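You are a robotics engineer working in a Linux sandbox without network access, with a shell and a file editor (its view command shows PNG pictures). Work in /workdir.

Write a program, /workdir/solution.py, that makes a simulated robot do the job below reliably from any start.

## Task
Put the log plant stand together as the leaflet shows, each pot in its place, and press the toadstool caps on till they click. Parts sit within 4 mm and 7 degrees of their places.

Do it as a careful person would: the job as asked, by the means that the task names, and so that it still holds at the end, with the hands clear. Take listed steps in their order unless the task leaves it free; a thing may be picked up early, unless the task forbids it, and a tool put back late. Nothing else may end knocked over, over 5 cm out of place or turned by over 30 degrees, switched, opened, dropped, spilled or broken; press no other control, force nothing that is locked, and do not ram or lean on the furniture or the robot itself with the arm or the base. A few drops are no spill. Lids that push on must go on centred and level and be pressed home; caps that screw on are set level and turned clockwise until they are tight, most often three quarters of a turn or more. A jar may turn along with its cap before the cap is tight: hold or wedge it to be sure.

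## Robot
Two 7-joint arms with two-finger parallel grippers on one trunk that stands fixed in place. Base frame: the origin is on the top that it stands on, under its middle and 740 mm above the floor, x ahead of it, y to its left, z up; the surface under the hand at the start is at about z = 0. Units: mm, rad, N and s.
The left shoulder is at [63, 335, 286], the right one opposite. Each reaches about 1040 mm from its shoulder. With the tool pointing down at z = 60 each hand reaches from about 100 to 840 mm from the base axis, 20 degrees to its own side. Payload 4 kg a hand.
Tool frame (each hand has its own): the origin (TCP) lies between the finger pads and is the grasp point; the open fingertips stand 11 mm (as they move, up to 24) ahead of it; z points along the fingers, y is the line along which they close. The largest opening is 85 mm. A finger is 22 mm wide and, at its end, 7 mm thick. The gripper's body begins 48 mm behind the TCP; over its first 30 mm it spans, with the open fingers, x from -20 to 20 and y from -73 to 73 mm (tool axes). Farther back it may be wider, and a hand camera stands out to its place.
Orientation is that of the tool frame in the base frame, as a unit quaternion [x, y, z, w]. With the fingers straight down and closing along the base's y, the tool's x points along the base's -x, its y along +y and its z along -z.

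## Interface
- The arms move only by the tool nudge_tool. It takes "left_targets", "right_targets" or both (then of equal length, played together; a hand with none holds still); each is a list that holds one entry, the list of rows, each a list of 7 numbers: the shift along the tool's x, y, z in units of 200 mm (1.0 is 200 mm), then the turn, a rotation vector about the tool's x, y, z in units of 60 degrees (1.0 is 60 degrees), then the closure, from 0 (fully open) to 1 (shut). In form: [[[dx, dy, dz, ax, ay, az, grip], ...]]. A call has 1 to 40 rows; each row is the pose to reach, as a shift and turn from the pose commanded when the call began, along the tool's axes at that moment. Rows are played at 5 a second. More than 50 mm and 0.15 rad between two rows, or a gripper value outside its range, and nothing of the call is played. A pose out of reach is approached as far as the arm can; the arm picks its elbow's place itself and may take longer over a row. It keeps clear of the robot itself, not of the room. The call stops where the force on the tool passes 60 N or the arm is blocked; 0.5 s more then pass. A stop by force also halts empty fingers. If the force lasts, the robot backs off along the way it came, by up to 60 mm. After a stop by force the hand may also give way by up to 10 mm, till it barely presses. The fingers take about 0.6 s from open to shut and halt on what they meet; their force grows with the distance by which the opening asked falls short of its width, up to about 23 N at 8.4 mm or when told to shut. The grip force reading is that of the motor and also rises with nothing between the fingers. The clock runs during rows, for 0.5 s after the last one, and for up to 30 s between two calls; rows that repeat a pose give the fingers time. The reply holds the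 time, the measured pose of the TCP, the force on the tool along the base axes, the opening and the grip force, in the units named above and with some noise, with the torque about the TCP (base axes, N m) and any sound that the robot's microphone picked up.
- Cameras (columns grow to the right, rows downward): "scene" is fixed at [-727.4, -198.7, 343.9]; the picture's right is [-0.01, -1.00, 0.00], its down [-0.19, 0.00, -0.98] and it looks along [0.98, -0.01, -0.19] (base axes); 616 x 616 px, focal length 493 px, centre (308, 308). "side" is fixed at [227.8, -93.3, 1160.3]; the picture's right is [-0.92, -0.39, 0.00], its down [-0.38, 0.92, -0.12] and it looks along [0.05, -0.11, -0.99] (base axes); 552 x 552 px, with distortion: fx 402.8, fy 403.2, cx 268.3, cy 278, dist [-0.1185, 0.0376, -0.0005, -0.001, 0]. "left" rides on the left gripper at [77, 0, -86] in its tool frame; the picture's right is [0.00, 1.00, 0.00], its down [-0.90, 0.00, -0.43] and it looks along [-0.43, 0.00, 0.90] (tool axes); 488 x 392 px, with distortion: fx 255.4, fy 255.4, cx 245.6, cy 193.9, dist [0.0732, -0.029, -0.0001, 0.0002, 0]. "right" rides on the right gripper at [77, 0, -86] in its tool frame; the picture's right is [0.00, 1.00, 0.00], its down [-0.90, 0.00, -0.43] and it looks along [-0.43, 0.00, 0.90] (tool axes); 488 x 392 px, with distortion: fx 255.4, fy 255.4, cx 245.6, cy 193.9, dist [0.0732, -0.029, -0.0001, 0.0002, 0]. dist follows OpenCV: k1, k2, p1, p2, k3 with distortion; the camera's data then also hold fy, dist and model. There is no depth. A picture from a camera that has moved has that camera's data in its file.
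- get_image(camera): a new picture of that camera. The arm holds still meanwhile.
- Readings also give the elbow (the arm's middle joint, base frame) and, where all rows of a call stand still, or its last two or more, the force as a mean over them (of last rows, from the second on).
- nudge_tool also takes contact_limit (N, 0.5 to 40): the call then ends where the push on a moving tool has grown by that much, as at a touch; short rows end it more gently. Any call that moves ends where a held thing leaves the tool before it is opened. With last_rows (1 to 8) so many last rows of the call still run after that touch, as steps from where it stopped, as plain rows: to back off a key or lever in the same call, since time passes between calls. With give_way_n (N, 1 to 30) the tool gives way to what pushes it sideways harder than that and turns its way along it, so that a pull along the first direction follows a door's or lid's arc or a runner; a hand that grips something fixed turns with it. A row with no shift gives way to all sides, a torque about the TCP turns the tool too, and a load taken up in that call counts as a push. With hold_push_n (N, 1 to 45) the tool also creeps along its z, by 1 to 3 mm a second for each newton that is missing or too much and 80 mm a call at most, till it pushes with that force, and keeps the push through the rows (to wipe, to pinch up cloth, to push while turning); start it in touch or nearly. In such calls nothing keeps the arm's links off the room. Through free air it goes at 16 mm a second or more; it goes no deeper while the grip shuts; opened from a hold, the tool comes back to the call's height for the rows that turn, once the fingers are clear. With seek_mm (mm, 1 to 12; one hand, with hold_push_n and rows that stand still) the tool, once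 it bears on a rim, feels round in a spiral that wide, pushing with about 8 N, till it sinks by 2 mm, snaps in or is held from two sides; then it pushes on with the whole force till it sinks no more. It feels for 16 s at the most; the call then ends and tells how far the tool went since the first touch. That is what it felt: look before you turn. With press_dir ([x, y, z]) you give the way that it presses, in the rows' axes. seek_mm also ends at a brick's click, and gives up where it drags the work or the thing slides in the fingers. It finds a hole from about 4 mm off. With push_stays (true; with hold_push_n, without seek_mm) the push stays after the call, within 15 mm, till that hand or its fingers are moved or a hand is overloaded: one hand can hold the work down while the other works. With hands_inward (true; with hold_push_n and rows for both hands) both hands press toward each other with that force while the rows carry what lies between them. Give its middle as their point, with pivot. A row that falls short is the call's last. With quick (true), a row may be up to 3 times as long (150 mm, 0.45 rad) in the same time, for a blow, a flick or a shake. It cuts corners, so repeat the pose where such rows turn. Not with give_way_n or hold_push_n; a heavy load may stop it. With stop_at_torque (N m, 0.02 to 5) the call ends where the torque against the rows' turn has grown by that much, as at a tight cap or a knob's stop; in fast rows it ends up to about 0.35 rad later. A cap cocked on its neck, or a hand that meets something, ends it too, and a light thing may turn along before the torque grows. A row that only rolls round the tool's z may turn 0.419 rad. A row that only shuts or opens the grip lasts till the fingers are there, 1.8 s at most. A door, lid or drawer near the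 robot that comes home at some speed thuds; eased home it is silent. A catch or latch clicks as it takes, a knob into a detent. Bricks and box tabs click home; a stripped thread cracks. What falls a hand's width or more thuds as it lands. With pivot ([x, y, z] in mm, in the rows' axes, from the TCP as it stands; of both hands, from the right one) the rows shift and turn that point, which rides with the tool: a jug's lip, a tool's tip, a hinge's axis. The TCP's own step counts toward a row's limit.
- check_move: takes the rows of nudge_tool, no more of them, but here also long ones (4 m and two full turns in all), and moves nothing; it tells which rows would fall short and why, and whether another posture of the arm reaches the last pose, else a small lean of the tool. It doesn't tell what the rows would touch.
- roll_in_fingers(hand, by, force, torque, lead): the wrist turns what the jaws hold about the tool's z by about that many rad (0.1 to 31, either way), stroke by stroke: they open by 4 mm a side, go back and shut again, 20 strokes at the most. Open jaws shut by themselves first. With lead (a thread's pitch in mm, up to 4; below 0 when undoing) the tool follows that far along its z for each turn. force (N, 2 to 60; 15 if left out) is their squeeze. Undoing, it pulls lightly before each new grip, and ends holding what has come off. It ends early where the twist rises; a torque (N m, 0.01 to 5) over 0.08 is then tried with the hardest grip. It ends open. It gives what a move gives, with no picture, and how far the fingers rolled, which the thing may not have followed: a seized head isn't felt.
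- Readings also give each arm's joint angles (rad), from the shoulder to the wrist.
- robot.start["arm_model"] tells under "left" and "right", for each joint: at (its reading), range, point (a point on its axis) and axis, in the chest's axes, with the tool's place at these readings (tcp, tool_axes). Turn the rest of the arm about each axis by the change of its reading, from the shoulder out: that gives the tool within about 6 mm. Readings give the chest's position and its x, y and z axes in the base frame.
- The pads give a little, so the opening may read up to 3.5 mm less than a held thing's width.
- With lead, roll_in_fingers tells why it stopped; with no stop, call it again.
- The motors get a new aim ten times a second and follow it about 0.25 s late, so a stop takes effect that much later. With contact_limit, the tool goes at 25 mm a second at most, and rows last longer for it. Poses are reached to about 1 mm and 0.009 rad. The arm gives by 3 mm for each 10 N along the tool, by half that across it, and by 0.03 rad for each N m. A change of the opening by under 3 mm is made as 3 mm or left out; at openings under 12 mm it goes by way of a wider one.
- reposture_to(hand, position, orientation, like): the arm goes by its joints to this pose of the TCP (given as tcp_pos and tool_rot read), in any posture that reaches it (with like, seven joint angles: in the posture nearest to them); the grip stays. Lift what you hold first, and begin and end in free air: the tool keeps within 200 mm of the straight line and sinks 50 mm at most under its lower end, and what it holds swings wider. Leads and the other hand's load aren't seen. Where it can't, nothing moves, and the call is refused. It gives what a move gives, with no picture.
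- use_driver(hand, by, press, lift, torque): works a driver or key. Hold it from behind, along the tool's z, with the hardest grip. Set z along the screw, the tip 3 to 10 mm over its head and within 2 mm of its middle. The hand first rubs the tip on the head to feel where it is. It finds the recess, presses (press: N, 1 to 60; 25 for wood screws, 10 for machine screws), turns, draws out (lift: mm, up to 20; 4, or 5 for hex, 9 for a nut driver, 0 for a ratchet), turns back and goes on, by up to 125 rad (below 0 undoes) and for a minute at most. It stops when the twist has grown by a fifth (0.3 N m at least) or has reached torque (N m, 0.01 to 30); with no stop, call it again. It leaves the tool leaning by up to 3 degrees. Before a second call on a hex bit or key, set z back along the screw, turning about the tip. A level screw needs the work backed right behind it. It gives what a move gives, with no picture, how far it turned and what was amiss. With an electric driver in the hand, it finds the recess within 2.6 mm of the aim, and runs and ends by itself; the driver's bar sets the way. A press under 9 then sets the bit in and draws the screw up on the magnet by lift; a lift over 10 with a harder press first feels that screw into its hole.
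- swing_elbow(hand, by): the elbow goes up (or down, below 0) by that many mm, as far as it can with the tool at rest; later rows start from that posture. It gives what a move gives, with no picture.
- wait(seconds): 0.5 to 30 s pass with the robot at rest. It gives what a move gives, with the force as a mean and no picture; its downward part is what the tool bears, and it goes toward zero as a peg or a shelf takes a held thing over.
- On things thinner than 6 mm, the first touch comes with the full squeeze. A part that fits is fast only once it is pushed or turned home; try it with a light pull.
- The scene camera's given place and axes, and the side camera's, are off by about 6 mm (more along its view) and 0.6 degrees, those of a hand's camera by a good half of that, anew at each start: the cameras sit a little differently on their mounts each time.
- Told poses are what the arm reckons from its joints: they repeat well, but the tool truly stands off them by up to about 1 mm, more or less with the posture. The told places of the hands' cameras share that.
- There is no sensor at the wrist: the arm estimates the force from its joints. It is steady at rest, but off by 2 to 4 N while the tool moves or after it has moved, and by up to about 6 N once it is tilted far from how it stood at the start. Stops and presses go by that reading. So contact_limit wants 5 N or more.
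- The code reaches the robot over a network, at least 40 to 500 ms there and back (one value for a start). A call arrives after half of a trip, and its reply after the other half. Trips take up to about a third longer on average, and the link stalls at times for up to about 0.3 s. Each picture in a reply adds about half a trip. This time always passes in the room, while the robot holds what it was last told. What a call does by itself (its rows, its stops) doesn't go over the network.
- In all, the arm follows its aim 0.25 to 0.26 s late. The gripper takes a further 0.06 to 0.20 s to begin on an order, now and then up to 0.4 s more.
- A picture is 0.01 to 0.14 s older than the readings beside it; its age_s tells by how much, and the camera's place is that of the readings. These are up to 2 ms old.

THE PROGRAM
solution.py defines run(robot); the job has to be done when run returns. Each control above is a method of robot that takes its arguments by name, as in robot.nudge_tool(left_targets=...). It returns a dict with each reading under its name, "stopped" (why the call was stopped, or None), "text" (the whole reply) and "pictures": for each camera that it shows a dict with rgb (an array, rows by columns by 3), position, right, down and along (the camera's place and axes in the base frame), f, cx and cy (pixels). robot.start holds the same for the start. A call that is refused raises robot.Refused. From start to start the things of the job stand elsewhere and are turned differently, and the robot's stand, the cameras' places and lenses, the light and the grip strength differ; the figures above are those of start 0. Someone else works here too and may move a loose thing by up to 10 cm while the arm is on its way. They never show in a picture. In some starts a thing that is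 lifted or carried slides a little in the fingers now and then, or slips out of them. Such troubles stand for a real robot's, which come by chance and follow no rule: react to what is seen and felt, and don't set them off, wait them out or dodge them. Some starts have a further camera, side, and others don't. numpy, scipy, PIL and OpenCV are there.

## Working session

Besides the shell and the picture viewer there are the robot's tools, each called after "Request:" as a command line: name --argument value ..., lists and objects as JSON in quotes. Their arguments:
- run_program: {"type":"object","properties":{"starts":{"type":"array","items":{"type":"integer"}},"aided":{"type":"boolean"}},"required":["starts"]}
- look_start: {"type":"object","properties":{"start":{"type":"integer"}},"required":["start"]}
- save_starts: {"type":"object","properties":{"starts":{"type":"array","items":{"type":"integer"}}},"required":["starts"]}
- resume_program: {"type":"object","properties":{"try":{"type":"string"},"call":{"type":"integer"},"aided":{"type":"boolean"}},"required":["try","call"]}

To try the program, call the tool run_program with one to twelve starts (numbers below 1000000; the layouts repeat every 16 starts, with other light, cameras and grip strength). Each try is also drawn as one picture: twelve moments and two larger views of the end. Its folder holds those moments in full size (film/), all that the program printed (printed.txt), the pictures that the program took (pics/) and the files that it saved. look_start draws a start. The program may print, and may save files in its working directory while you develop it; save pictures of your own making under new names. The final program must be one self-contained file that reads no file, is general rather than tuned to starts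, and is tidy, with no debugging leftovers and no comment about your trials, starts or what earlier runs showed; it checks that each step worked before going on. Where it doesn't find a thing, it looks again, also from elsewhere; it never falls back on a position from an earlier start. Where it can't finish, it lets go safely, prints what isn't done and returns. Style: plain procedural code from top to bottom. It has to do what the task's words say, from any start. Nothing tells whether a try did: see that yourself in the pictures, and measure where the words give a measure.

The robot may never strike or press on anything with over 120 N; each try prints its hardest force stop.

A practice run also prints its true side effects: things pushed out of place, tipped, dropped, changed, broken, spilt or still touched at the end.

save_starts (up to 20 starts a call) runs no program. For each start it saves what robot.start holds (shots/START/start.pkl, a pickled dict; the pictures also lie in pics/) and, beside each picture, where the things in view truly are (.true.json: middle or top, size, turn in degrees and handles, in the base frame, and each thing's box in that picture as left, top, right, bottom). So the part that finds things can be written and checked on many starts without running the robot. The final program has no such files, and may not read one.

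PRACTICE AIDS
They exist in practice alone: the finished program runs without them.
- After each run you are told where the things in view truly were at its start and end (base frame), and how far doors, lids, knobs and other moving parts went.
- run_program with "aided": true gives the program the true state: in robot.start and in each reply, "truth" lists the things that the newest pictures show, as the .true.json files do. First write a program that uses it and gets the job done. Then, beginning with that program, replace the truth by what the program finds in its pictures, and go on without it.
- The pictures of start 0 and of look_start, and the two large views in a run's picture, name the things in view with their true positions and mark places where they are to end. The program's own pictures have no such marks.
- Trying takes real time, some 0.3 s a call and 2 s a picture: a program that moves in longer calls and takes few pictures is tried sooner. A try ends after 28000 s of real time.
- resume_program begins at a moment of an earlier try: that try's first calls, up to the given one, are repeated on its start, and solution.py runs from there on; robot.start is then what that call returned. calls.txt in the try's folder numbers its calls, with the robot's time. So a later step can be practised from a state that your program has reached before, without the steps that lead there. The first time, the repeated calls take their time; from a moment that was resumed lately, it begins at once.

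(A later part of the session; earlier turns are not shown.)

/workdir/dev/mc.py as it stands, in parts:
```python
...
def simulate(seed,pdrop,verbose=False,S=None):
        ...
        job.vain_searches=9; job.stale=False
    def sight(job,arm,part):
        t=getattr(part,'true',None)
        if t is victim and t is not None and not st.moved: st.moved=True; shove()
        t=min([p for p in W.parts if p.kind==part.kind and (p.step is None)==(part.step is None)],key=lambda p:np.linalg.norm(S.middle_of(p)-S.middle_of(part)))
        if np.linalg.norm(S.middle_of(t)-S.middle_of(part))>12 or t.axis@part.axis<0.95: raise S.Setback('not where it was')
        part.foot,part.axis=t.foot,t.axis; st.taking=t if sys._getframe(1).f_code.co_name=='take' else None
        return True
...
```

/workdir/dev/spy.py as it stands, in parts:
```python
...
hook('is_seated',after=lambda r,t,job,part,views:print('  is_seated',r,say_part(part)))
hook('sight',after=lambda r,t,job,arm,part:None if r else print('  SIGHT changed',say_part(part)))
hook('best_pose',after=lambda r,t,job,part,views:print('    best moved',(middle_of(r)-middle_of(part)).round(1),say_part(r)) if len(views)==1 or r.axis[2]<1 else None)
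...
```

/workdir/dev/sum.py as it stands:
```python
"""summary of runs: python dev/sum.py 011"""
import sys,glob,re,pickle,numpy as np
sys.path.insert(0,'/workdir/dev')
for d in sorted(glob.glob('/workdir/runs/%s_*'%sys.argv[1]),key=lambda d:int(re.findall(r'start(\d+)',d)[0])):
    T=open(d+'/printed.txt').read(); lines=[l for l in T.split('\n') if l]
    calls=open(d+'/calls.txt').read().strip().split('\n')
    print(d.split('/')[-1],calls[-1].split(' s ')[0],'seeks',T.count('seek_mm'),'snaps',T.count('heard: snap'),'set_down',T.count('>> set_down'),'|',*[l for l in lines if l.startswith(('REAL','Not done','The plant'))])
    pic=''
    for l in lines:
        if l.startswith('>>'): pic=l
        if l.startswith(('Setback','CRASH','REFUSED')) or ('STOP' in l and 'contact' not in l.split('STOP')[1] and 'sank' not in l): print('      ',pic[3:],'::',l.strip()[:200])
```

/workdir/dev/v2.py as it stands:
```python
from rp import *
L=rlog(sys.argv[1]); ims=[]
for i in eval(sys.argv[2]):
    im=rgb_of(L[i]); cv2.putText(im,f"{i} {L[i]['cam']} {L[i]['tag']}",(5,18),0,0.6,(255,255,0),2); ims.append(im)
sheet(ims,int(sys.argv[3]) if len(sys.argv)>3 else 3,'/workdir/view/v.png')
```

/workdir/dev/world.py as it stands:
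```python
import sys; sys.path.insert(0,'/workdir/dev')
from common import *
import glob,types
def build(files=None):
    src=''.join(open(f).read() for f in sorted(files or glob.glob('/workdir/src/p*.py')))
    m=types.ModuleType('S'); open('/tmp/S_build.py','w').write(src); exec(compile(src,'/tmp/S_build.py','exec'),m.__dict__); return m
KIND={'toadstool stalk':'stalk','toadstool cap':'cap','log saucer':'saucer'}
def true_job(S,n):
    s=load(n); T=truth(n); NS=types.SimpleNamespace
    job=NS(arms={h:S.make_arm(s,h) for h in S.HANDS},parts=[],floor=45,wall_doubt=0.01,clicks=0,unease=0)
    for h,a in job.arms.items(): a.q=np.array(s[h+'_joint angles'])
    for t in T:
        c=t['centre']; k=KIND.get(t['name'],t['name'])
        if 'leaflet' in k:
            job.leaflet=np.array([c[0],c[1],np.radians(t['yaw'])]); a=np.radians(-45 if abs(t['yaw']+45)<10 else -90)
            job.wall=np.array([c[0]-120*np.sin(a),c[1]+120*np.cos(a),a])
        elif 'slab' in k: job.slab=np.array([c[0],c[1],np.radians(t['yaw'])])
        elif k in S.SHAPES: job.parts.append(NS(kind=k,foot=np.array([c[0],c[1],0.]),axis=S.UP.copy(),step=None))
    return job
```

```bash
cd /workdir; sed -i 's/def sight(job,arm,part):/def sight(job,arm,part,**k):/' dev/mc.py; sed -i "s/hook('sight',after=lambda r,t,job,arm,part:/hook('sight',after=lambda r,t,job,arm,part,**k:/" dev/spy.py; cd dev; cat mcs.sh; rm -f /tmp/stuck/*; time timeout 570 ./mcs.sh 0.15 $(seq 0 41) 2>&1 | tail -50
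```

```text
#!/bin/bash
# mcs.sh pdrop seeds...
export OMP_NUM_THREADS=1 OPENBLAS_NUM_THREADS=1
p=$1; shift
printf "%s\n" "$@" | xargs -P2 -I{} sh -c "python /workdir/dev/mc.py {} \$(({}+1)) $p"
         The plant stand is put together.
OK   29 t 731 cpu 19 minc 19 paths 0/78 DROP 2 SETDOWN 1 PUSH 0 Setback: no 1 Setback: there 0 NEAR 0 UNREACHED 0 SLAB 0
OK   30 t 572 cpu 15 minc 15 paths 0/57 DROP 0 SETDOWN 0 PUSH 0 Setback: no 0 Setback: there 0 NEAR 0 UNREACHED 0 SLAB 1
OK   31 t 790 cpu 24 minc 22 paths 0/86 DROP 4 SETDOWN 2 PUSH 0 Setback: no 1 Setback: there 0 NEAR 0 UNREACHED 0 SLAB 0
OK   32 t 1253 cpu 36 minc 22 paths 0/124 DROP 7 SETDOWN 7 PUSH 0 Setback: no 1 Setback: there 0 NEAR 0 UNREACHED 0 SLAB 0
OK   33 t 944 cpu 33 minc 22 paths 0/99 DROP 3 SETDOWN 6 PUSH 0 Setback: no 1 Setback: there 0 NEAR 0 UNREACHED 0 SLAB 0
OK   34 t 706 cpu 20 minc 16 paths 0/73 DROP 2 SETDOWN 1 PUSH 0 Setback: no 1 Setback: there 0 NEAR 0 UNREACHED 0 SLAB 0
OK   36 t 541 cpu 12 minc 18 paths 0/59 DROP 0 SETDOWN 0 PUSH 0 Setback: no 0 Setback: there 0 NEAR 0 UNREACHED 0 SLAB 1
OK   37 t 607 cpu 22 minc -17 paths 0/70 DROP 0 SETDOWN 0 PUSH 0 Setback: no 1 Setback: there 0 NEAR 1 UNREACHED 0 SLAB 0
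         NEAR left -17 at 0 74 hand [-8.] alone [-17.] apart [404.] [[543. -10. 340.]] ['get_bearings', 'look_round', 'bring_camera', 'travel']
         moved cap [119. 193.   0.] [159.86 130.4    0.  ]
         Setback: not where it was
         The plant stand is put together.
OK   35 t 1002 cpu 47 minc -22 paths 2/109 DROP 4 SETDOWN 6 PUSH 0 Setback: no 3 Setback: there 0 NEAR 1 UNREACHED 0 SLAB 0
         moved stalk [264. 180.   0.] [179.3  133.54   0.  ]
         Setback: not where it was
         DROP stalk [183. 136. 119.]
           lands stalk [138. 241.   9.] tilt 97 room 51
         Setback: the held thing left the tool
         SETDOWN stalk [ 362. -536.   15.] lean 67 tool 45
           lands stalk [ 362. -536.    9.] tilt 97 room 109
         Setback: not where it was
         SETDOWN stalk [ 293. -354.   20.] lean 7 tool 75
           lands stalk [ 293. -354.   22.] tilt 0 room 82
         DROP medium log [-60. 153. 186.]
           lands medium log [-79. 234.  18.] tilt 91 room 76
         Setback: left the hand
         nopath right False [ 2.45  1.    0.84  1.24 -0.17  1.13 -1.56] [ 1.39  1.32  1.13  2.03  0.44  0.5  -2.15]
         nopath right True [ 2.45  1.    0.84  1.24 -0.17  1.13 -1.56] [ 0.37  1.4   1.1   1.25 -0.02  1.72 -2.01]
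         SETDOWN medium log [ 457. -555.   39.] lean 46 tool 75
           lands medium log [ 457. -555.   18.] tilt 91 room 141
         Setback: not where it was
         SETDOWN medium log [ 443. -547.   39.] lean 0 tool 46
           lands medium log [ 443. -547.   42.] tilt 0 room 150
         DROP tall log [ 72. 143. 194.]
           lands tall log [ 93. 249.  18.] tilt 91 room 0
         Setback: the held thing left the tool
         NEAR right -22 at 0 86 hand [-22.] alone [62.] apart [97.] [[135. 234. 120.]] ['advance', 'set_down', 'go_over', 'travel']
         SETDOWN tall log [ 274. -335.   57.] lean 0 tool 46
           lands tall log [ 274. -335.   60.] tilt 0 room 97
         DROP saucer [ 605. -384.  113.]
           lands saucer [ 555. -428.   29.] tilt 90 room 119
         Setback: the held thing left the tool
         SETDOWN saucer [ 443. -505.    8.] lean 0 tool 45
           lands saucer [ 443. -505.   11.] tilt 0 room 98
         The plant stand is put together.
OK   38 t 710 cpu 17 minc 11 paths 0/70 DROP 2 SETDOWN 2 PUSH 0 Setback: no 1 Setback: there 0 NEAR 0 UNREACHED 0 SLAB 0
OK   39 t 617 cpu 15 minc 21 paths 0/68 DROP 0 SETDOWN 0 PUSH 0 Setback: no 1 Setback: there 0 NEAR 0 UNREACHED 0 SLAB 0
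OK   41 t 538 cpu 14 minc 22 paths 0/53 DROP 0 SETDOWN 0 PUSH 0 Setback: no 1 Setback: there 0 NEAR 0 UNREACHED 0 SLAB 0
OK   40 t 1004 cpu 33 minc 13 paths 0/101 DROP 4 SETDOWN 5 PUSH 0 Setback: no 1 Setback: there 0 NEAR 0 UNREACHED 0 SLAB 0
real	7m39.080s
user	14m50.939s
sys	0m5.835s
```

```bash
cd /workdir/dev; ls /tmp/stuck; timeout 575 ./mcs.sh 0.15 $(seq 42 85) > /tmp/mc_b.txt 2>&1; grep -E "^(OK|FAIL|CRASH|BAD)" /tmp/mc_b.txt | cut -c1-150 | awk '{print $1}' | sort | uniq -c; grep -vE "^(OK| )" /tmp/mc_b.txt | head; grep NEAR /tmp/mc_b.txt | grep -v "^OK"; ls /tmp/stuck
```

```text
13.pkl
     44 OK
         NEAR left -17 at 0 74 hand [-8.] alone [-17.] apart [404.] [[543. -10. 340.]] ['get_bearings', 'look_round', 'bring_camera', 'travel']
         NEAR left -17 at 0 74 hand [-8.] alone [-17.] apart [404.] [[543. -10. 340.]] ['get_bearings', 'look_round', 'bring_camera', 'travel']
         NEAR left -17 at 0 74 hand [-8.] alone [-17.] apart [404.] [[543. -10. 340.]] ['get_bearings', 'look_round', 'bring_camera', 'travel']
13.pkl
```

```bash
cd /workdir; cp -r src src_v7; cat src/p*.py dev/spy.py dev/inj.py > solution.py; python -c "import ast;ast.parse(open('solution.py').read())"; du -sh runs; df -h /workdir | tail -1
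```

```text
5.2G	runs
/dev/vda        252G  6.8G   75G   9% /
```

Request:
run_program --starts '[72,76,78,79,80,81,82,83,84]' --aided true

```text
start 72: the program ran to its end; ended at 1419 s after 899 calls; force stops 0; side effects: none; picture: runs/021_start72/film.png
truly, at the start (base frame, mm): trunk slab middle [306.0, -191.0, 22.0], turned -43.0 degrees; tall log middle [224.0, 171.0, 60.0], turned -75.0 degrees; log saucer middle [466.0, -347.0, 11.0], turned 12.0 degrees; orange pot middle [487.0, -164.0, 25.0], turned 167.0 degrees; medium log middle [83.0, 56.0, 42.0], turned -156.0 degrees; log saucer middle [602.0, -250.0, 11.0], turned -134.0 degrees; white pot middle [728.0, -358.0, 25.0], turned -92.0 degrees; short log middle [132.0, -14.0, 25.0], turned -10.0 degrees; log saucer middle [399.0, -539.0, 11.0], turned 115.0 degrees; blue pot middle [292.0, -428.0, 25.0], turned -77.0 degrees; toadstool stalk middle [69.0, 219.0, 22.0], turned 12.0 degrees; toadstool stalk middle [218.0, -35.0, 22.0], turned 60.0 degrees; toadstool cap middle [258.0, -348.0, 10.0], turned 100.0 degrees; toadstool cap middle [146.0, -124.0, 10.0], turned 51.0 degrees; plant stand leaflet middle [505.0, 24.0, 133.0], turned -45.0 degrees
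truly, at the end (base frame, mm): trunk slab middle [306.0, -191.0, 22.0], turned -43.0 degrees; tall log middle [299.0, -132.0, 87.0], turned -105.0 degrees; log saucer middle [273.0, -220.0, 78.0], turned -33.0 degrees; orange pot middle [298.0, -133.0, 176.0], turned -178.0 degrees; medium log middle [363.0, -201.0, 69.0], turned 161.0 degrees; log saucer middle [363.0, -201.0, 113.0], turned -104.0 degrees; white pot middle [362.0, -201.0, 141.0], turned 42.0 degrees; short log middle [273.0, -220.0, 52.0], turned -14.0 degrees; log saucer middle [299.0, -133.0, 148.0], turned 27.0 degrees; blue pot middle [274.0, -220.0, 106.0], turned 5.0 degrees; toadstool stalk middle [226.0, -151.0, 49.0], turned 117.0 degrees; toadstool stalk middle [328.0, -270.0, 49.0], turned 56.0 degrees; toadstool cap middle [328.0, -270.0, 74.0], turned 94.0 degrees; toadstool cap middle [226.0, -151.0, 73.0], turned 66.0 degrees; plant stand leaflet middle [505.0, 24.0, 133.0], turned -45.0 degrees; medium cork ring middle [-120.0, 156.0, 8.0], turned -45.0 degrees

start 76: the program ran to its end; ended at 1656 s after 902 calls; force stops 0; side effects: none; picture: runs/021_start76/film.png
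truly, at the start (base frame, mm): trunk slab middle [280.0, -127.0, 22.0], turned -141.0 degrees; tall log middle [99.0, -183.0, 60.0], turned 34.0 degrees; log saucer middle [319.0, -362.0, 11.0], turned 141.0 degrees; orange pot middle [553.0, -268.0, 25.0], turned -18.0 degrees; medium log middle [159.0, 294.0, 42.0], turned 112.0 degrees; log saucer middle [638.0, -305.0, 11.0], turned 135.0 degrees; white pot middle [569.0, -174.0, 25.0], turned 37.0 degrees; short log middle [187.0, 53.0, 25.0], turned -70.0 degrees; log saucer middle [529.0, -497.0, 11.0], turned -91.0 degrees; blue pot middle [435.0, -288.0, 25.0], turned 6.0 degrees; toadstool stalk middle [82.0, 75.0, 22.0], turned -40.0 degrees; toadstool stalk middle [410.0, -191.0, 22.0], turned 73.0 degrees; toadstool cap middle [256.0, 102.0, 10.0], turned -68.0 degrees; toadstool cap middle [122.0, -10.0, 10.0], turned 14.0 degrees; plant stand leaflet middle [487.0, 108.0, 133.0], turned -45.0 degrees
truly, at the end (base frame, mm): trunk slab middle [233.0, -190.0, 22.0], turned -149.0 degrees; tall log middle [291.0, -199.0, 87.0], turned 64.0 degrees; log saucer middle [291.0, -199.0, 148.0], turned 157.0 degrees; orange pot middle [291.0, -198.0, 176.0], turned 13.0 degrees; medium log middle [207.0, -240.0, 69.0], turned 172.0 degrees; log saucer middle [207.0, -240.0, 113.0], turned -121.0 degrees; white pot middle [207.0, -241.0, 141.0], turned 7.0 degrees; short log middle [214.0, -150.0, 52.0], turned -39.0 degrees; log saucer middle [214.0, -149.0, 78.0], turned 134.0 degrees; blue pot middle [213.0, -150.0, 106.0], turned 51.0 degrees; toadstool stalk middle [292.0, -123.0, 49.0], turned 82.0 degrees; toadstool stalk middle [150.0, -189.0, 49.0], turned -13.0 degrees; toadstool cap middle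 [292.0, -122.0, 74.0], turned -83.0 degrees; toadstool cap middle [150.0, -189.0, 73.0], turned 14.0 degrees; medium cork ring middle [-120.0, 226.0, 8.0], turned -45.0 degrees; large cork ring middle [-180.0, 286.0, 8.0], turned -45.0 degrees

start 78: the program ran to its end; ended at 1085 s after 721 calls; force stops 0; side effects: none; picture: runs/021_start78/film.png
truly, at the start (base frame, mm): trunk slab middle [293.0, -120.0, 22.0], turned -45.0 degrees; tall log middle [181.0, -264.0, 60.0], turned -143.0 degrees; log saucer middle [626.0, -179.0, 11.0], turned 134.0 degrees; orange pot middle [530.0, -260.0, 25.0], turned 78.0 degrees; medium log middle [216.0, 152.0, 42.0], turned 55.0 degrees; log saucer middle [439.0, -244.0, 11.0], turned -44.0 degrees; white pot middle [451.0, -496.0, 25.0], turned 151.0 degrees; short log middle [8.0, 231.0, 25.0], turned -146.0 degrees; log saucer middle [364.0, -343.0, 11.0], turned 104.0 degrees; blue pot middle [274.0, -295.0, 25.0], turned 53.0 degrees; toadstool stalk middle [-28.0, 122.0, 22.0], turned -35.0 degrees; toadstool stalk middle [421.0, -73.0, 22.0], turned 47.0 degrees; toadstool cap middle [347.0, 26.0, 10.0], turned -166.0 degrees; toadstool cap middle [38.0, -172.0, 10.0], turned -75.0 degrees; plant stand leaflet middle [499.0, 84.0, 133.0], turned -45.0 degrees
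truly, at the end (base frame, mm): trunk slab middle [293.0, -120.0, 22.0], turned -45.0 degrees; tall log middle [288.0, -61.0, 87.0], turned 173.0 degrees; log saucer middle [348.0, -131.0, 113.0], turned 165.0 degrees; orange pot middle [289.0, -60.0, 176.0], turned 123.0 degrees; medium log middle [349.0, -132.0, 69.0], turned 10.0 degrees; log saucer middle [259.0, -148.0, 78.0], turned -14.0 degrees; white pot middle [349.0, -131.0, 141.0], turned -149.0 degrees; short log middle [258.0, -147.0, 52.0], turned 19.0 degrees; log saucer middle [288.0, -60.0, 148.0], turned 149.0 degrees; blue pot middle [259.0, -148.0, 106.0], turned 38.0 degrees; toadstool stalk middle [312.0, -200.0, 49.0], turned -95.0 degrees; toadstool stalk middle [215.0, -77.0, 49.0], turned 17.0 degrees; toadstool cap middle [312.0, -200.0, 73.0], turned 41.0 degrees; toadstool cap middle [215.0, -77.0, 73.0], turned -75.0 degrees; plant stand leaflet middle [499.0, 84.0, 133.0], turned -45.0 degrees

start 79: the program ran to its end; ended at 2575 s after 1350 calls; force stops 0; side effects: none; picture: runs/021_start79/film.png
truly, at the start (base frame, mm): trunk slab middle [248.0, -240.0, 22.0], turned 38.0 degrees; tall log middle [210.0, -18.0, 60.0], turned -174.0 degrees; log saucer middle [258.0, -479.0, 11.0], turned -9.0 degrees; orange pot middle [583.0, -475.0, 25.0], turned -16.0 degrees; medium log middle [84.0, 121.0, 42.0], turned 69.0 degrees; log saucer middle [621.0, -260.0, 11.0], turned 40.0 degrees; white pot middle [162.0, -397.0, 25.0], turned 118.0 degrees; short log middle [210.0, 133.0, 25.0], turned 97.0 degrees; log saucer middle [514.0, -415.0, 11.0], turned -48.0 degrees; blue pot middle [589.0, -363.0, 25.0], turned 88.0 degrees; toadstool stalk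 middle [-21.0, -144.0, 22.0], turned -113.0 degrees; toadstool stalk middle [121.0, 44.0, 22.0], turned -118.0 degrees; toadstool cap middle [101.0, -160.0, 10.0], turned -165.0 degrees; toadstool cap middle [308.0, -59.0, 10.0], turned -114.0 degrees; plant stand leaflet middle [477.0, -10.0, 133.0], turned -44.0 degrees
truly, at the end (base frame, mm): trunk slab middle [248.0, -240.0, 22.0], turned 38.0 degrees; tall log middle [189.0, -237.0, 87.0], turned -144.0 degrees; log saucer middle [271.0, -277.0, 78.0], turned 21.0 degrees; orange pot middle [188.0, -236.0, 176.0], turned 148.0 degrees; medium log middle [268.0, -186.0, 69.0], turned 16.0 degrees; log saucer middle [189.0, -236.0, 148.0], turned 145.0 degrees; white pot middle [270.0, -187.0, 141.0], turned 103.0 degrees; short log middle [271.0, -277.0, 52.0], turned -6.0 degrees; log saucer middle [268.0, -186.0, 113.0], turned -1.0 degrees; blue pot middle [271.0, -277.0, 106.0], turned -167.0 degrees; toadstool stalk middle [196.0, -312.0, 49.0], turned -67.0 degrees; toadstool stalk middle [331.0, -231.0, 49.0], turned -139.0 degrees; toadstool cap middle [196.0, -312.0, 73.0], turned -120.0 degrees; toadstool cap middle [331.0, -231.0, 73.0], turned -114.0 degrees; plant stand leaflet middle [477.0, -10.0, 133.0], turned -44.0 degrees

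start 80: the program ran to its end; ended at 1338 s after 819 calls; force stops 0; side effects: none; picture: runs/021_start80/film.png
truly, at the start (base frame, mm): trunk slab middle [328.0, -155.0, 22.0], turned -45.0 degrees; tall log middle [344.0, 26.0, 60.0], turned -74.0 degrees; log saucer middle [295.0, -330.0, 11.0], turned -110.0 degrees; orange pot middle [537.0, -198.0, 25.0], turned 21.0 degrees; medium log middle [-6.0, 142.0, 42.0], turned 146.0 degrees; log saucer middle [404.0, -348.0, 11.0], turned -45.0 degrees; white pot middle [470.0, -549.0, 25.0], turned 44.0 degrees; short log middle [113.0, 184.0, 25.0], turned -134.0 degrees; log saucer middle [352.0, -474.0, 11.0], turned -14.0 degrees; blue pot middle [499.0, -297.0, 25.0], turned -47.0 degrees; toadstool stalk middle [285.0, 131.0, 22.0], turned 140.0 degrees; toadstool stalk middle [456.0, -57.0, 22.0], turned 43.0 degrees; toadstool cap middle [278.0, 52.0, 10.0], turned 56.0 degrees; toadstool cap middle [201.0, -1.0, 10.0], turned -153.0 degrees; plant stand leaflet middle [570.0, 23.0, 133.0], turned -45.0 degrees
truly, at the end (base frame, mm): trunk slab middle [328.0, -155.0, 22.0], turned -45.0 degrees; tall log middle [324.0, -96.0, 87.0], turned -74.0 degrees; log saucer middle [294.0, -183.0, 78.0], turned -113.0 degrees; orange pot middle [326.0, -96.0, 176.0], turned 51.0 degrees; medium log middle [384.0, -168.0, 69.0], turned -2.0 degrees; log saucer middle [385.0, -168.0, 113.0], turned -15.0 degrees; white pot middle [386.0, -168.0, 141.0], turned 103.0 degrees; short log middle [294.0, -183.0, 52.0], turned -14.0 degrees; log saucer middle [325.0, -96.0, 148.0], turned 77.0 degrees; blue pot middle [294.0, -183.0, 106.0], turned -33.0 degrees; toadstool stalk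 middle [347.0, -235.0, 49.0], turned 36.0 degrees; toadstool stalk middle [250.0, -112.0, 49.0], turned 13.0 degrees; toadstool cap middle [250.0, -112.0, 74.0], turned 150.0 degrees; toadstool cap middle [348.0, -235.0, 74.0], turned 159.0 degrees; plant stand leaflet middle [570.0, 23.0, 133.0], turned -45.0 degrees

start 81: the program ran to its end; ended at 3967 s after 1974 calls; force stops 0; side effects: ps saucer1 on the floor; picture: runs/021_start81/film.png
truly, at the start (base frame, mm): trunk slab middle [322.0, -192.0, 22.0], turned -90.0 degrees; tall log middle [142.0, -97.0, 60.0], turned -47.0 degrees; log saucer middle [174.0, -324.0, 11.0], turned 79.0 degrees; orange pot middle [340.0, -400.0, 25.0], turned 70.0 degrees; medium log middle [73.0, -133.0, 42.0], turned -102.0 degrees; log saucer middle [84.0, -521.0, 11.0], turned -117.0 degrees; white pot middle [173.0, -434.0, 25.0], turned 158.0 degrees; short log middle [237.0, -3.0, 25.0], turned -48.0 degrees; log saucer middle [352.0, -529.0, 11.0], turned -73.0 degrees; blue pot middle [479.0, -116.0, 25.0], turned 122.0 degrees; toadstool stalk middle [497.0, -194.0, 22.0], turned -76.0 degrees; toadstool stalk middle [168.0, -157.0, 22.0], turned -11.0 degrees; toadstool cap middle [287.0, 206.0, 10.0], turned 177.0 degrees; toadstool cap middle [518.0, 20.0, 10.0], turned 98.0 degrees; plant stand leaflet middle [625.0, -235.0, 133.0], turned -91.0 degrees
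truly, at the end (base frame, mm): trunk slab middle [322.0, -192.0, 22.0], turned -90.0 degrees; tall log middle [361.0, -148.0, 87.0], turned -32.0 degrees; log saucer middle [278.0, -187.0, 78.0], turned -146.0 degrees; orange pot middle [346.0, -373.0, 25.0], turned 82.0 degrees; medium log middle [353.0, -241.0, 69.0], turned -72.0 degrees; log saucer middle [337.0, -643.0, -712.0], turned 4.0 degrees; white pot middle [354.0, -241.0, 141.0], turned 143.0 degrees; short log middle [278.0, -187.0, 52.0], turned -4.0 degrees; log saucer middle [353.0, -241.0, 113.0], turned -176.0 degrees; blue pot middle [278.0, -187.0, 106.0], turned 122.0 degrees; toadstool stalk middle [297.0, -107.0, 49.0], turned -46.0 degrees; toadstool stalk middle [279.0, -263.0, 49.0], turned 129.0 degrees; toadstool cap middle [279.0, -263.0, 73.0], turned -9.0 degrees; toadstool cap middle [297.0, -107.0, 73.0], turned 58.0 degrees; large cork ring middle [275.0, 430.0, 8.0], turned -90.0 degrees; small cork ring middle [275.0, 515.0, 8.0], turned -90.0 degrees

start 82: the program ran to its end; ended at 1593 s after 949 calls; force stops 0; side effects: none; picture: runs/021_start82/film.png
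truly, at the start (base frame, mm): trunk slab middle [299.0, -151.0, 22.0], turned -42.0 degrees; tall log middle [180.0, 169.0, 60.0], turned 109.0 degrees; log saucer middle [299.0, -392.0, 11.0], turned -98.0 degrees; orange pot middle [614.0, -148.0, 25.0], turned 164.0 degrees; medium log middle [78.0, 203.0, 42.0], turned -113.0 degrees; log saucer middle [479.0, -237.0, 11.0], turned -132.0 degrees; white pot middle [725.0, -217.0, 25.0], turned -168.0 degrees; short log middle [55.0, 74.0, 25.0], turned -157.0 degrees; log saucer middle [461.0, -389.0, 11.0], turned -99.0 degrees; blue pot middle [609.0, -368.0, 25.0], turned 151.0 degrees; toadstool stalk middle [183.0, 40.0, 22.0], turned -47.0 degrees; toadstool stalk middle [451.0, -70.0, 22.0], turned -138.0 degrees; toadstool cap middle [221.0, -315.0, 10.0], turned -88.0 degrees; toadstool cap middle [116.0, -188.0, 10.0], turned 138.0 degrees; plant stand leaflet middle [472.0, 123.0, 133.0], turned -44.0 degrees
truly, at the end (base frame, mm): trunk slab middle [299.0, -151.0, 22.0], turned -42.0 degrees; tall log middle [291.0, -93.0, 87.0], turned 80.0 degrees; log saucer middle [291.0, -93.0, 148.0], turned -128.0 degrees; orange pot middle [290.0, -93.0, 176.0], turned -153.0 degrees; medium log middle [355.0, -161.0, 69.0], turned 79.0 degrees; log saucer middle [266.0, -181.0, 78.0], turned -132.0 degrees; white pot middle [354.0, -160.0, 141.0], turned -109.0 degrees; short log middle [266.0, -181.0, 52.0], turned -127.0 degrees; log saucer middle [355.0, -162.0, 113.0], turned -40.0 degrees; blue pot middle [265.0, -181.0, 106.0], turned -134.0 degrees; toadstool stalk middle [322.0, -231.0, 49.0], turned -16.0 degrees; toadstool stalk middle [218.0, -114.0, 49.0], turned -171.0 degrees; toadstool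 cap middle [218.0, -114.0, 73.0], turned -99.0 degrees; toadstool cap middle [322.0, -231.0, 73.0], turned -102.0 degrees; plant stand leaflet middle [472.0, 123.0, 133.0], turned -44.0 degrees; medium cork ring middle [-120.0, 226.0, 8.0], turned -45.0 degrees

start 83: the program ran to its end; ended at 1701 s after 895 calls; force stops 0; side effects: none; picture: runs/021_start83/film.png
truly, at the start (base frame, mm): trunk slab middle [276.0, -90.0, 22.0], turned -41.0 degrees; tall log middle [72.0, 143.0, 60.0], turned -151.0 degrees; log saucer middle [391.0, -241.0, 11.0], turned 128.0 degrees; orange pot middle [387.0, 6.0, 25.0], turned 65.0 degrees; medium log middle [-52.0, 200.0, 42.0], turned -9.0 degrees; log saucer middle [162.0, -194.0, 11.0], turned -56.0 degrees; white pot middle [499.0, -160.0, 25.0], turned 85.0 degrees; short log middle [186.0, 67.0, 25.0], turned 102.0 degrees; log saucer middle [605.0, -384.0, 11.0], turned 132.0 degrees; blue pot middle [409.0, -359.0, 25.0], turned -47.0 degrees; toadstool stalk middle [516.0, -225.0, 22.0], turned 144.0 degrees; toadstool stalk middle [264.0, 180.0, 22.0], turned 96.0 degrees; toadstool cap middle [219.0, 141.0, 10.0], turned 38.0 degrees; toadstool cap middle [66.0, -91.0, 10.0], turned 28.0 degrees; plant stand leaflet middle [521.0, 82.0, 133.0], turned -46.0 degrees
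truly, at the end (base frame, mm): trunk slab middle [276.0, -90.0, 22.0], turned -41.0 degrees; tall log middle [268.0, -32.0, 87.0], turned 122.0 degrees; log saucer middle [243.0, -120.0, 78.0], turned 83.0 degrees; orange pot middle [268.0, -32.0, 176.0], turned 50.0 degrees; medium log middle [333.0, -99.0, 69.0], turned -129.0 degrees; log saucer middle [268.0, -32.0, 148.0], turned -71.0 degrees; white pot middle [333.0, -100.0, 141.0], turned 68.0 degrees; short log middle [244.0, -120.0, 52.0], turned 49.0 degrees; log saucer middle [333.0, -99.0, 113.0], turned 176.0 degrees; blue pot middle [244.0, -119.0, 106.0], turned -32.0 degrees; toadstool stalk middle [195.0, -53.0, 49.0], turned -157.0 degrees; toadstool stalk middle [300.0, -169.0, 49.0], turned -23.0 degrees; toadstool cap middle [300.0, -169.0, 73.0], turned -37.0 degrees; toadstool cap middle [195.0, -53.0, 74.0], turned 44.0 degrees; plant stand leaflet middle [523.0, 83.0, 133.0], turned -46.0 degrees

start 84: the program ran to its end; ended at 1691 s after 1098 calls; force stops 0; side effects: none; picture: runs/021_start84/film.png
truly, at the start (base frame, mm): trunk slab middle [293.0, -120.0, 22.0], turned -45.0 degrees; tall log middle [128.0, -231.0, 60.0], turned 164.0 degrees; log saucer middle [281.0, -335.0, 11.0], turned 112.0 degrees; orange pot middle [231.0, -255.0, 25.0], turned 69.0 degrees; medium log middle [235.0, 174.0, 42.0], turned -32.0 degrees; log saucer middle [547.0, -425.0, 11.0], turned -139.0 degrees; white pot middle [682.0, -233.0, 25.0], turned 106.0 degrees; short log middle [247.0, 76.0, 25.0], turned -66.0 degrees; log saucer middle [514.0, -201.0, 11.0], turned 158.0 degrees; blue pot middle [613.0, -365.0, 25.0], turned 18.0 degrees; toadstool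 stalk middle [188.0, 2.0, 22.0], turned -139.0 degrees; toadstool stalk middle [311.0, 45.0, 22.0], turned 101.0 degrees; toadstool cap middle [117.0, 24.0, 10.0], turned -109.0 degrees; toadstool cap middle [353.0, 10.0, 10.0], turned 143.0 degrees; plant stand leaflet middle [505.0, 77.0, 133.0], turned -48.0 degrees; safety goggles middle [154.0, -974.0, 197.0], turned -120.0 degrees
truly, at the end (base frame, mm): trunk slab middle [293.0, -120.0, 22.0], turned -45.0 degrees; tall log middle [288.0, -61.0, 87.0], turned 165.0 degrees; log saucer middle [289.0, -61.0, 148.0], turned 127.0 degrees; orange pot middle [289.0, -62.0, 176.0], turned 84.0 degrees; medium log middle [349.0, -132.0, 69.0], turned -106.0 degrees; log saucer middle [349.0, -132.0, 113.0], turned -94.0 degrees; white pot middle [348.0, -132.0, 141.0], turned 152.0 degrees; short log middle [258.0, -147.0, 52.0], turned -66.0 degrees; log saucer middle [258.0, -147.0, 78.0], turned 158.0 degrees; blue pot middle [258.0, -147.0, 106.0], turned 93.0 degrees; toadstool stalk middle [215.0, -77.0, 49.0], turned -124.0 degrees; toadstool stalk middle [312.0, -200.0, 49.0], turned 120.0 degrees; toadstool cap middle [214.0, -77.0, 74.0], turned -77.0 degrees; toadstool cap middle [312.0, -201.0, 74.0], turned -25.0 degrees; plant stand leaflet middle [505.0, 77.0, 133.0], turned -48.0 degrees
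```

```bash
cd /workdir; python dev/sum.py 021 2>&1 | cut -c1-220 | head -150
```

```text
021_start72 899 1418.5 seeks 0 snaps 2 set_down 2 | The plant stand is put together. REAL 1136 CPU 110 pics 268 MB 359
       seat 0 left pic 33 :: Setback: injected drop of the stalk
       seat 5 right pic 108 :: Setback: injected drop of the medium log
       seat 8 right pic 166 :: Setback: injected drop of the saucer
       fetch 11 ('white pot', 'medium', 116) pic 208 :: 721 nudge r 1133.3 [727.7, -357.2, 134.4] F [-0.7, -0.2, -0.7] gap 0.0 18.7    STOP stopped in row 3 (right hand): the held thing left the tool
       fetch 11 ('white pot', 'medium', 116) pic 208 :: Setback: stopped in row 3 (right hand): the held thing left the tool; the commanded pose is now the measured one
       fetch 11 ('white pot', 'medium', 116) pic 228 :: Setback: the white pot is not where it was
021_start76 902 1655.7 seeks 1 snaps 2 set_down 2 | The plant stand is put together. REAL 1259 CPU 127 pics 267 MB 373
       look_round pic 27 :: Setback: the views of the slab disagree
       seat 0 right pic 64 :: Setback: injected drop of the stalk
       seat 0 right pic 93 :: Setback: injected drop of the stalk
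       seat 7 left pic 196 :: Setback: injected drop of the saucer
021_start78 721 1084.5 seeks 0 snaps 2 set_down 3 | The plant stand is put together. REAL 953 CPU 85 pics 212 MB 354
       seat 2 left pic 47 :: Setback: injected drop of the cap
       seat 3 right pic 96 :: Setback: injected drop of the cap
021_start79 1350 2574.8 seeks 0 snaps 2 set_down 7 | The plant stand is put together. REAL 2054 CPU 245 pics 389 MB 446
       seat 4 left pic 68 :: Setback: injected drop of the short log
       set_down pic 101 :: 377 nudge r 725.9 [473.7, -632.0, 66.5] F [-1.5, 1.1, 1.8] gap 11.6 11.9    STOP stopped in row 2 (right hand): the held thing left the tool
       set_down pic 101 :: Setback: stopped in row 2 (right hand): the held thing left the tool; the commanded pose is now the measured one
       look_round pic 102 :: 390 repos r 754.3 [495.9, -569.4, 155.1] F [-1.8, 1.4, 1.3] gap 0.0 21.5 0.37  ['heard: thud'] STOP stopped (right hand): the held thing left the tool
       look_round pic 102 :: Setback: the part left the right hand
       seat 4 right pic 170 :: Setback: injected drop of the short log
       seat 5 right pic 212 :: Setback: injected drop of the medium log
       set_down pic 241 :: 887 repos r 1764.7 [74.9, -164.4, 347.7] F [-0.5, 0.2, 0.2] gap 0.0 22.0 0.25  ['heard: thud'] STOP stopped (right hand): the held thing left the tool
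       set_down pic 241 :: Setback: the part left the right hand
       set_down pic 270 :: Setback: the medium log is not where it was
       seat 12 right pic 361 :: 1253 repos r 2406.5 [523.6, -345.1, 176.8] F [0.6, -0.6, -0.7] gap 0.0 21.5 0.19  ['heard: thud'] STOP stopped (right hand): the held thing left the tool
       seat 12 right pic 361 :: Setback: the part left the right hand
021_start80 819 1337.5 seeks 0 snaps 2 set_down 2 | The plant stand is put together. REAL 1117 CPU 106 pics 258 MB 372
       seat 2 left pic 51 :: Setback: injected drop of the cap
       seat 2 left pic 76 :: Setback: injected drop of the cap
       seat 5 right pic 136 :: Setback: injected drop of the medium log
       fetch 7 ('saucer', 'short', 67) pic 183 :: Setback: the saucer is not where it was
021_start81 1974 3966.3 seeks 2 snaps 2 set_down 4 | Not done: saucer (tall peg), orange pot (tall peg) REAL 2942 CPU 538 pics 553 MB 572
       seat 1 left pic 43 :: Setback: injected drop of the stalk
       fetch 1 ('stalk', 'right', 27) pic 67 :: Setback: stopped in row 9 (left hand): the force on the tool changed by as much as was asked; the commanded pose now lies on the row's line, as far along as the tool got
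       fetch 1 ('stalk', 'right', 27) pic 94 :: Setback: stopped in row 8 (right hand): the force on the tool changed by as much as was asked; the commanded pose now lies on the row's line, as far along as the tool got
       fetch 1 ('stalk', 'right', 27) pic 122 :: Setback: stopped in row 9 (left hand): the force on the tool changed by as much as was asked; the commanded pose now lies on the row's line, as far along as the tool got
       fetch 1 ('stalk', 'right', 27) pic 150 :: Setback: stopped in row 9 (left hand): the force on the tool changed by as much as was asked; the commanded pose now lies on the row's line, as far along as the tool got
       fetch 1 ('stalk', 'right', 27) pic 177 :: Setback: stopped in row 9 (left hand): the force on the tool changed by as much as was asked; the commanded pose now lies on the row's line, as far along as the tool got
       set_down pic 215 :: 796 repos l 1568.7 [395.3, 89.0, 117.3] F [-2.3, 1.6, -1.9] gap 0.0 22.2 0.46   STOP stopped (left hand): the held thing left the tool
       set_down pic 215 :: Setback: the part left the left hand
       seat 7 right pic 304 :: Setback: injected drop of the saucer
       seat 8 right pic 341 :: Setback: injected drop of the saucer
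021_start82 948 1593.1 seeks 1 snaps 2 set_down 2 | The plant stand is put together. REAL 1336 CPU 128 pics 278 MB 347
       seat 2 left pic 51 :: Setback: injected drop of the cap
       seat 2 right pic 76 :: 242 repos r 429.0 [231.9, -317.1, 116.7] F [0.0, 2.2, -1.5] gap 0.0 23.4 0.45   STOP stopped (right hand): the held thing left the tool
       seat 2 right pic 76 :: Setback: the part left the right hand
       seat 2 right pic 103 :: Setback: injected drop of the cap
       set_down pic 132 :: REFUSED 422 reposture_to it found no way there; nothing moved [ 0.56 -0.62 -1.8   2.19 -1.77 -1.52 -0.63]
       seat 2 left pic 138 :: Setback: injected drop of the cap
       set_down pic 173 :: 589 repos r 1037.2 [-190.4, 85.3, 264.3] F [5.8, 0.9, -4.3] gap 0.0 23.9 0.42  ['heard: thud'] STOP stopped (right hand): the held thing left the tool
       set_down pic 173 :: Setback: the part left the right hand
021_start83 895 1700.5 seeks 1 snaps 2 set_down 3 | The plant stand is put together. REAL 1410 CPU 169 pics 272 MB 427
       seat 4 right pic 67 :: Setback: injected drop of the short log
       seat 6 right pic 140 :: Setback: injected drop of the tall log
       seat 6 right pic 182 :: Setback: injected drop of the tall log
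021_start84 1097 1691.3 seeks 0 snaps 2 set_down 4 | The plant stand is put together. REAL 1378 CPU 159 pics 319 MB 353
       seat 0 left pic 33 :: Setback: injected drop of the stalk
       seat 2 right pic 128 :: Setback: injected drop of the cap
       seat 2 right pic 155 :: Setback: injected drop of the cap
       fetch 2 ('cap', 'left', 63) pic 188 :: Setback: the fingers missed the cap
       set_down pic 228 :: REFUSED 807 reposture_to it found no way there; nothing moved [ 0.96  1.46 -0.35  0.61  1.54 -0.42 -1.01]
```

```bash
cd /workdir; grep -n "INJECT" runs/021_start81/printed.txt; awk '/>> fetch 1 /{c++} c>=2 && c<=3' runs/021_start81/printed.txt | grep -v "^      " | grep -v repos | cut -c1-230 | head -70
```

```text
183:INJECT stalk [ 195. -193.  121.] lean 18.0
1475:INJECT saucer [ 349. -521.  108.] lean 49.0
1660:INJECT saucer [  91. -511.  116.] lean 59.0
>> fetch 1 ('stalk', 'right', 27) pic 67
  plan_grips 417 cpu 0.4
    231 nudge l 445.2 [85.7, -183.7, 174.2] F [-0.7, 0.7, -1.5] gap 34.8 0.0    
  way 417 ('left', 'tilt', 75, 'cost', 12.8, 'lift', 90) cpu 3.5
    best moved [-0.1  1.4 -0.2] stalk mid [  94. -205.    8.] tilt 96 e0.54 c0.81 s1.0 err [-0.   0.8 -1.9] tilt 96
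    246 nudge l 481.8 [86.3, -205.6, 57.8] F [-1.6, 1.9, -1.1] gap 34.8 0.0    
    248 nudge l 484.9 [86.0, -206.2, 28.5] F [-1.6, 0.9, -0.7] gap 34.8 0.1  {'contact_limit': 10}  STOP stopped in row 9 (left hand): contact
Setback: stopped in row 9 (left hand): the force on the tool changed by as much as was asked; the commanded pose now lies on the row's line, as far along as the tool got
>> recover pic 69
    249 wait r 487.7 [417.2, -200.5, 380.3] F [-0.2, 0.4, -0.2] gap 34.8 0.1  {'seconds': 2}  
    250 nudge l 488.8 [85.3, -206.0, 106.4] F [-2.3, 0.1, -2.2] gap 34.8 0.0    
>> take_stock pic 69
>> look_round pic 69
  slab [ 322.3  -192.66   -1.57] err [ 0.3 -0.7  0.3] n [141 138 136] sh [0.46 0.61 0.62] cpu 0.0
    fit 2 moved [ 0.4 -0.3  0. ] stalk mid [ 297. -107.   49.] tilt 0 e0.45 c-0.13 s3.0 err [-0.1 -0.   0. ] tilt 0
    fit 5 moved [ 0.4 -0.4 -2.6] stalk mid [ 297. -107.   46.] tilt 2 e0.52 c-0.14 s3.0 err [-0.1 -0.2 -2.6] tilt 0
  is_seated True stalk mid [ 296. -107.   49.] tilt 0 err [-0.5  0.2  0. ] tilt 0
>> survey pic 72
  least_seen [ 276. -602.   15.] 0.93
  least_seen [186. 178.  15.] 0.73
  least_seen [486. 179.  15.] 0.71
  least_seen [ 366. -452.   15.] 0.66
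  least_seen [  96. -122.   15.] 0.56
  least_seen [  96. -512.   15.] 0.47
  least_seen [ 486. -121.   15.] 0.44
  least_seen [ 186. -332.   15.] 0.38
  least_seen [  96. -722.   15.] 0.37
  least_seen [ 486. -391.   15.] 0.36
  least_seen [306. 208.  15.] 0.34
  least_seen [516.  29.  15.] 0.31
  least_seen [ 546. -691.   15.] 0.30
  least_seen [216.  -2.  15.] 0.27
  least_seen [  96. -212.   15.] 0.25
  least_seen [ 366. -512.   15.] 0.23
  least_seen [ 516. -271.   15.] 0.20
  least_seen [ 156. -422.   15.] 0.20
  least_seen [66. -2. 15.] 0.18
  least_seen [516. -31.  15.] 0.13
  candidates 23 cpu 2.8 
  candidates fallen 23 cpu 1.8 
  FOUND cpu 7.9 missing ['stalk'] visited [] hunches [[94.0, -205.0, 9.0], [94.0, -206.0, 9.0], [93.0, -206.0, 9.0]]
>> look_round pic 92
  candidates fallen 25 cpu 1.7 
    best moved [0.2 0.  0. ] stalk mid [  94. -206.    9.] tilt 97 e0.52 c0.69 s3.0 err [-0.1 -0.4 -0.8] tilt 96
  FOUND cpu 3.3 missing [] visited [[  94. -205.    9.]] hunches [] 
>> fetch 1 ('stalk', 'right', 27) pic 94
  plan_grips 319 cpu 0.3
  way 319 ('right', 'tilt', 75, 'cost', 13.4, 'lift', 125) cpu 0.1
    best moved [ 0.2  0.6 -0.7] stalk mid [  94. -206.    9.] tilt 99 e0.61 c0.85 s1.0 err [ 0.1  0.2 -1.5] tilt 96
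    339 nudge r 665.7 [85.2, -202.5, 57.3] F [-2.8, 1.9, -2.9] gap 34.8 0.1    
    341 nudge r 668.6 [85.1, -202.8, 29.6] F [-3.7, 1.4, -3.5] gap 34.8 0.2  {'contact_limit': 10}  STOP stopped in row 8 (right hand): contact
Setback: stopped in row 8 (right hand): the force on the tool changed by as much as was asked; the commanded pose now lies on the row's line, as far along as the tool got
>> recover pic 96
    342 wait r 671.4 [85.1, -202.7, 29.7] F [-3.8, 1.7, -3.6] gap 34.8 0.0  {'seconds': 2}  
    343 nudge r 672.8 [84.8, -203.1, 142.5] F [-3.4, 3.2, -3.8] gap 34.8 0.1    
>> take_stock pic 96
>> look_round pic 96
  slab [ 321.96 -192.62   -1.58] err [-0.  -0.6 -0.3] n [135 135 142] sh [0.6  0.62 0.37] cpu 0.0
    fit 2 moved [-0.2 -0.5  0. ] stalk mid [ 297. -107.   49.] tilt 0 e0.56 c-0.08 s3.0 err [-0.1  0.1  0. ] tilt 0
    fit 5 moved [-0.1 -0.5 -1.4] stalk mid [ 297. -107.   48.] tilt 1 e0.59 c-0.09 s3.0 err [-0.   0.  -1.4] tilt 0
  is_seated True stalk mid [ 297. -106.   49.] tilt 0 err [0.1 0.5 0. ] tilt 0
>> survey pic 99
  least_seen [ 396. -602.   15.] 0.91
  least_seen [336. 178.  15.] 0.86
  least_seen [  96. -542.   15.] 0.61
  least_seen [  96. -122.   15.] 0.58
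  least_seen [516.  29.  15.] 0.51
  least_seen [ 486. -421.   15.] 0.48
  least_seen [ 486. -151.   15.] 0.43
  least_seen [516. 239.  15.] 0.41
```

```bash
cd /workdir/dev; python v2.py 021_start81 "[67,68,69,94,95,96]" 3
```

```text
(no output)
```

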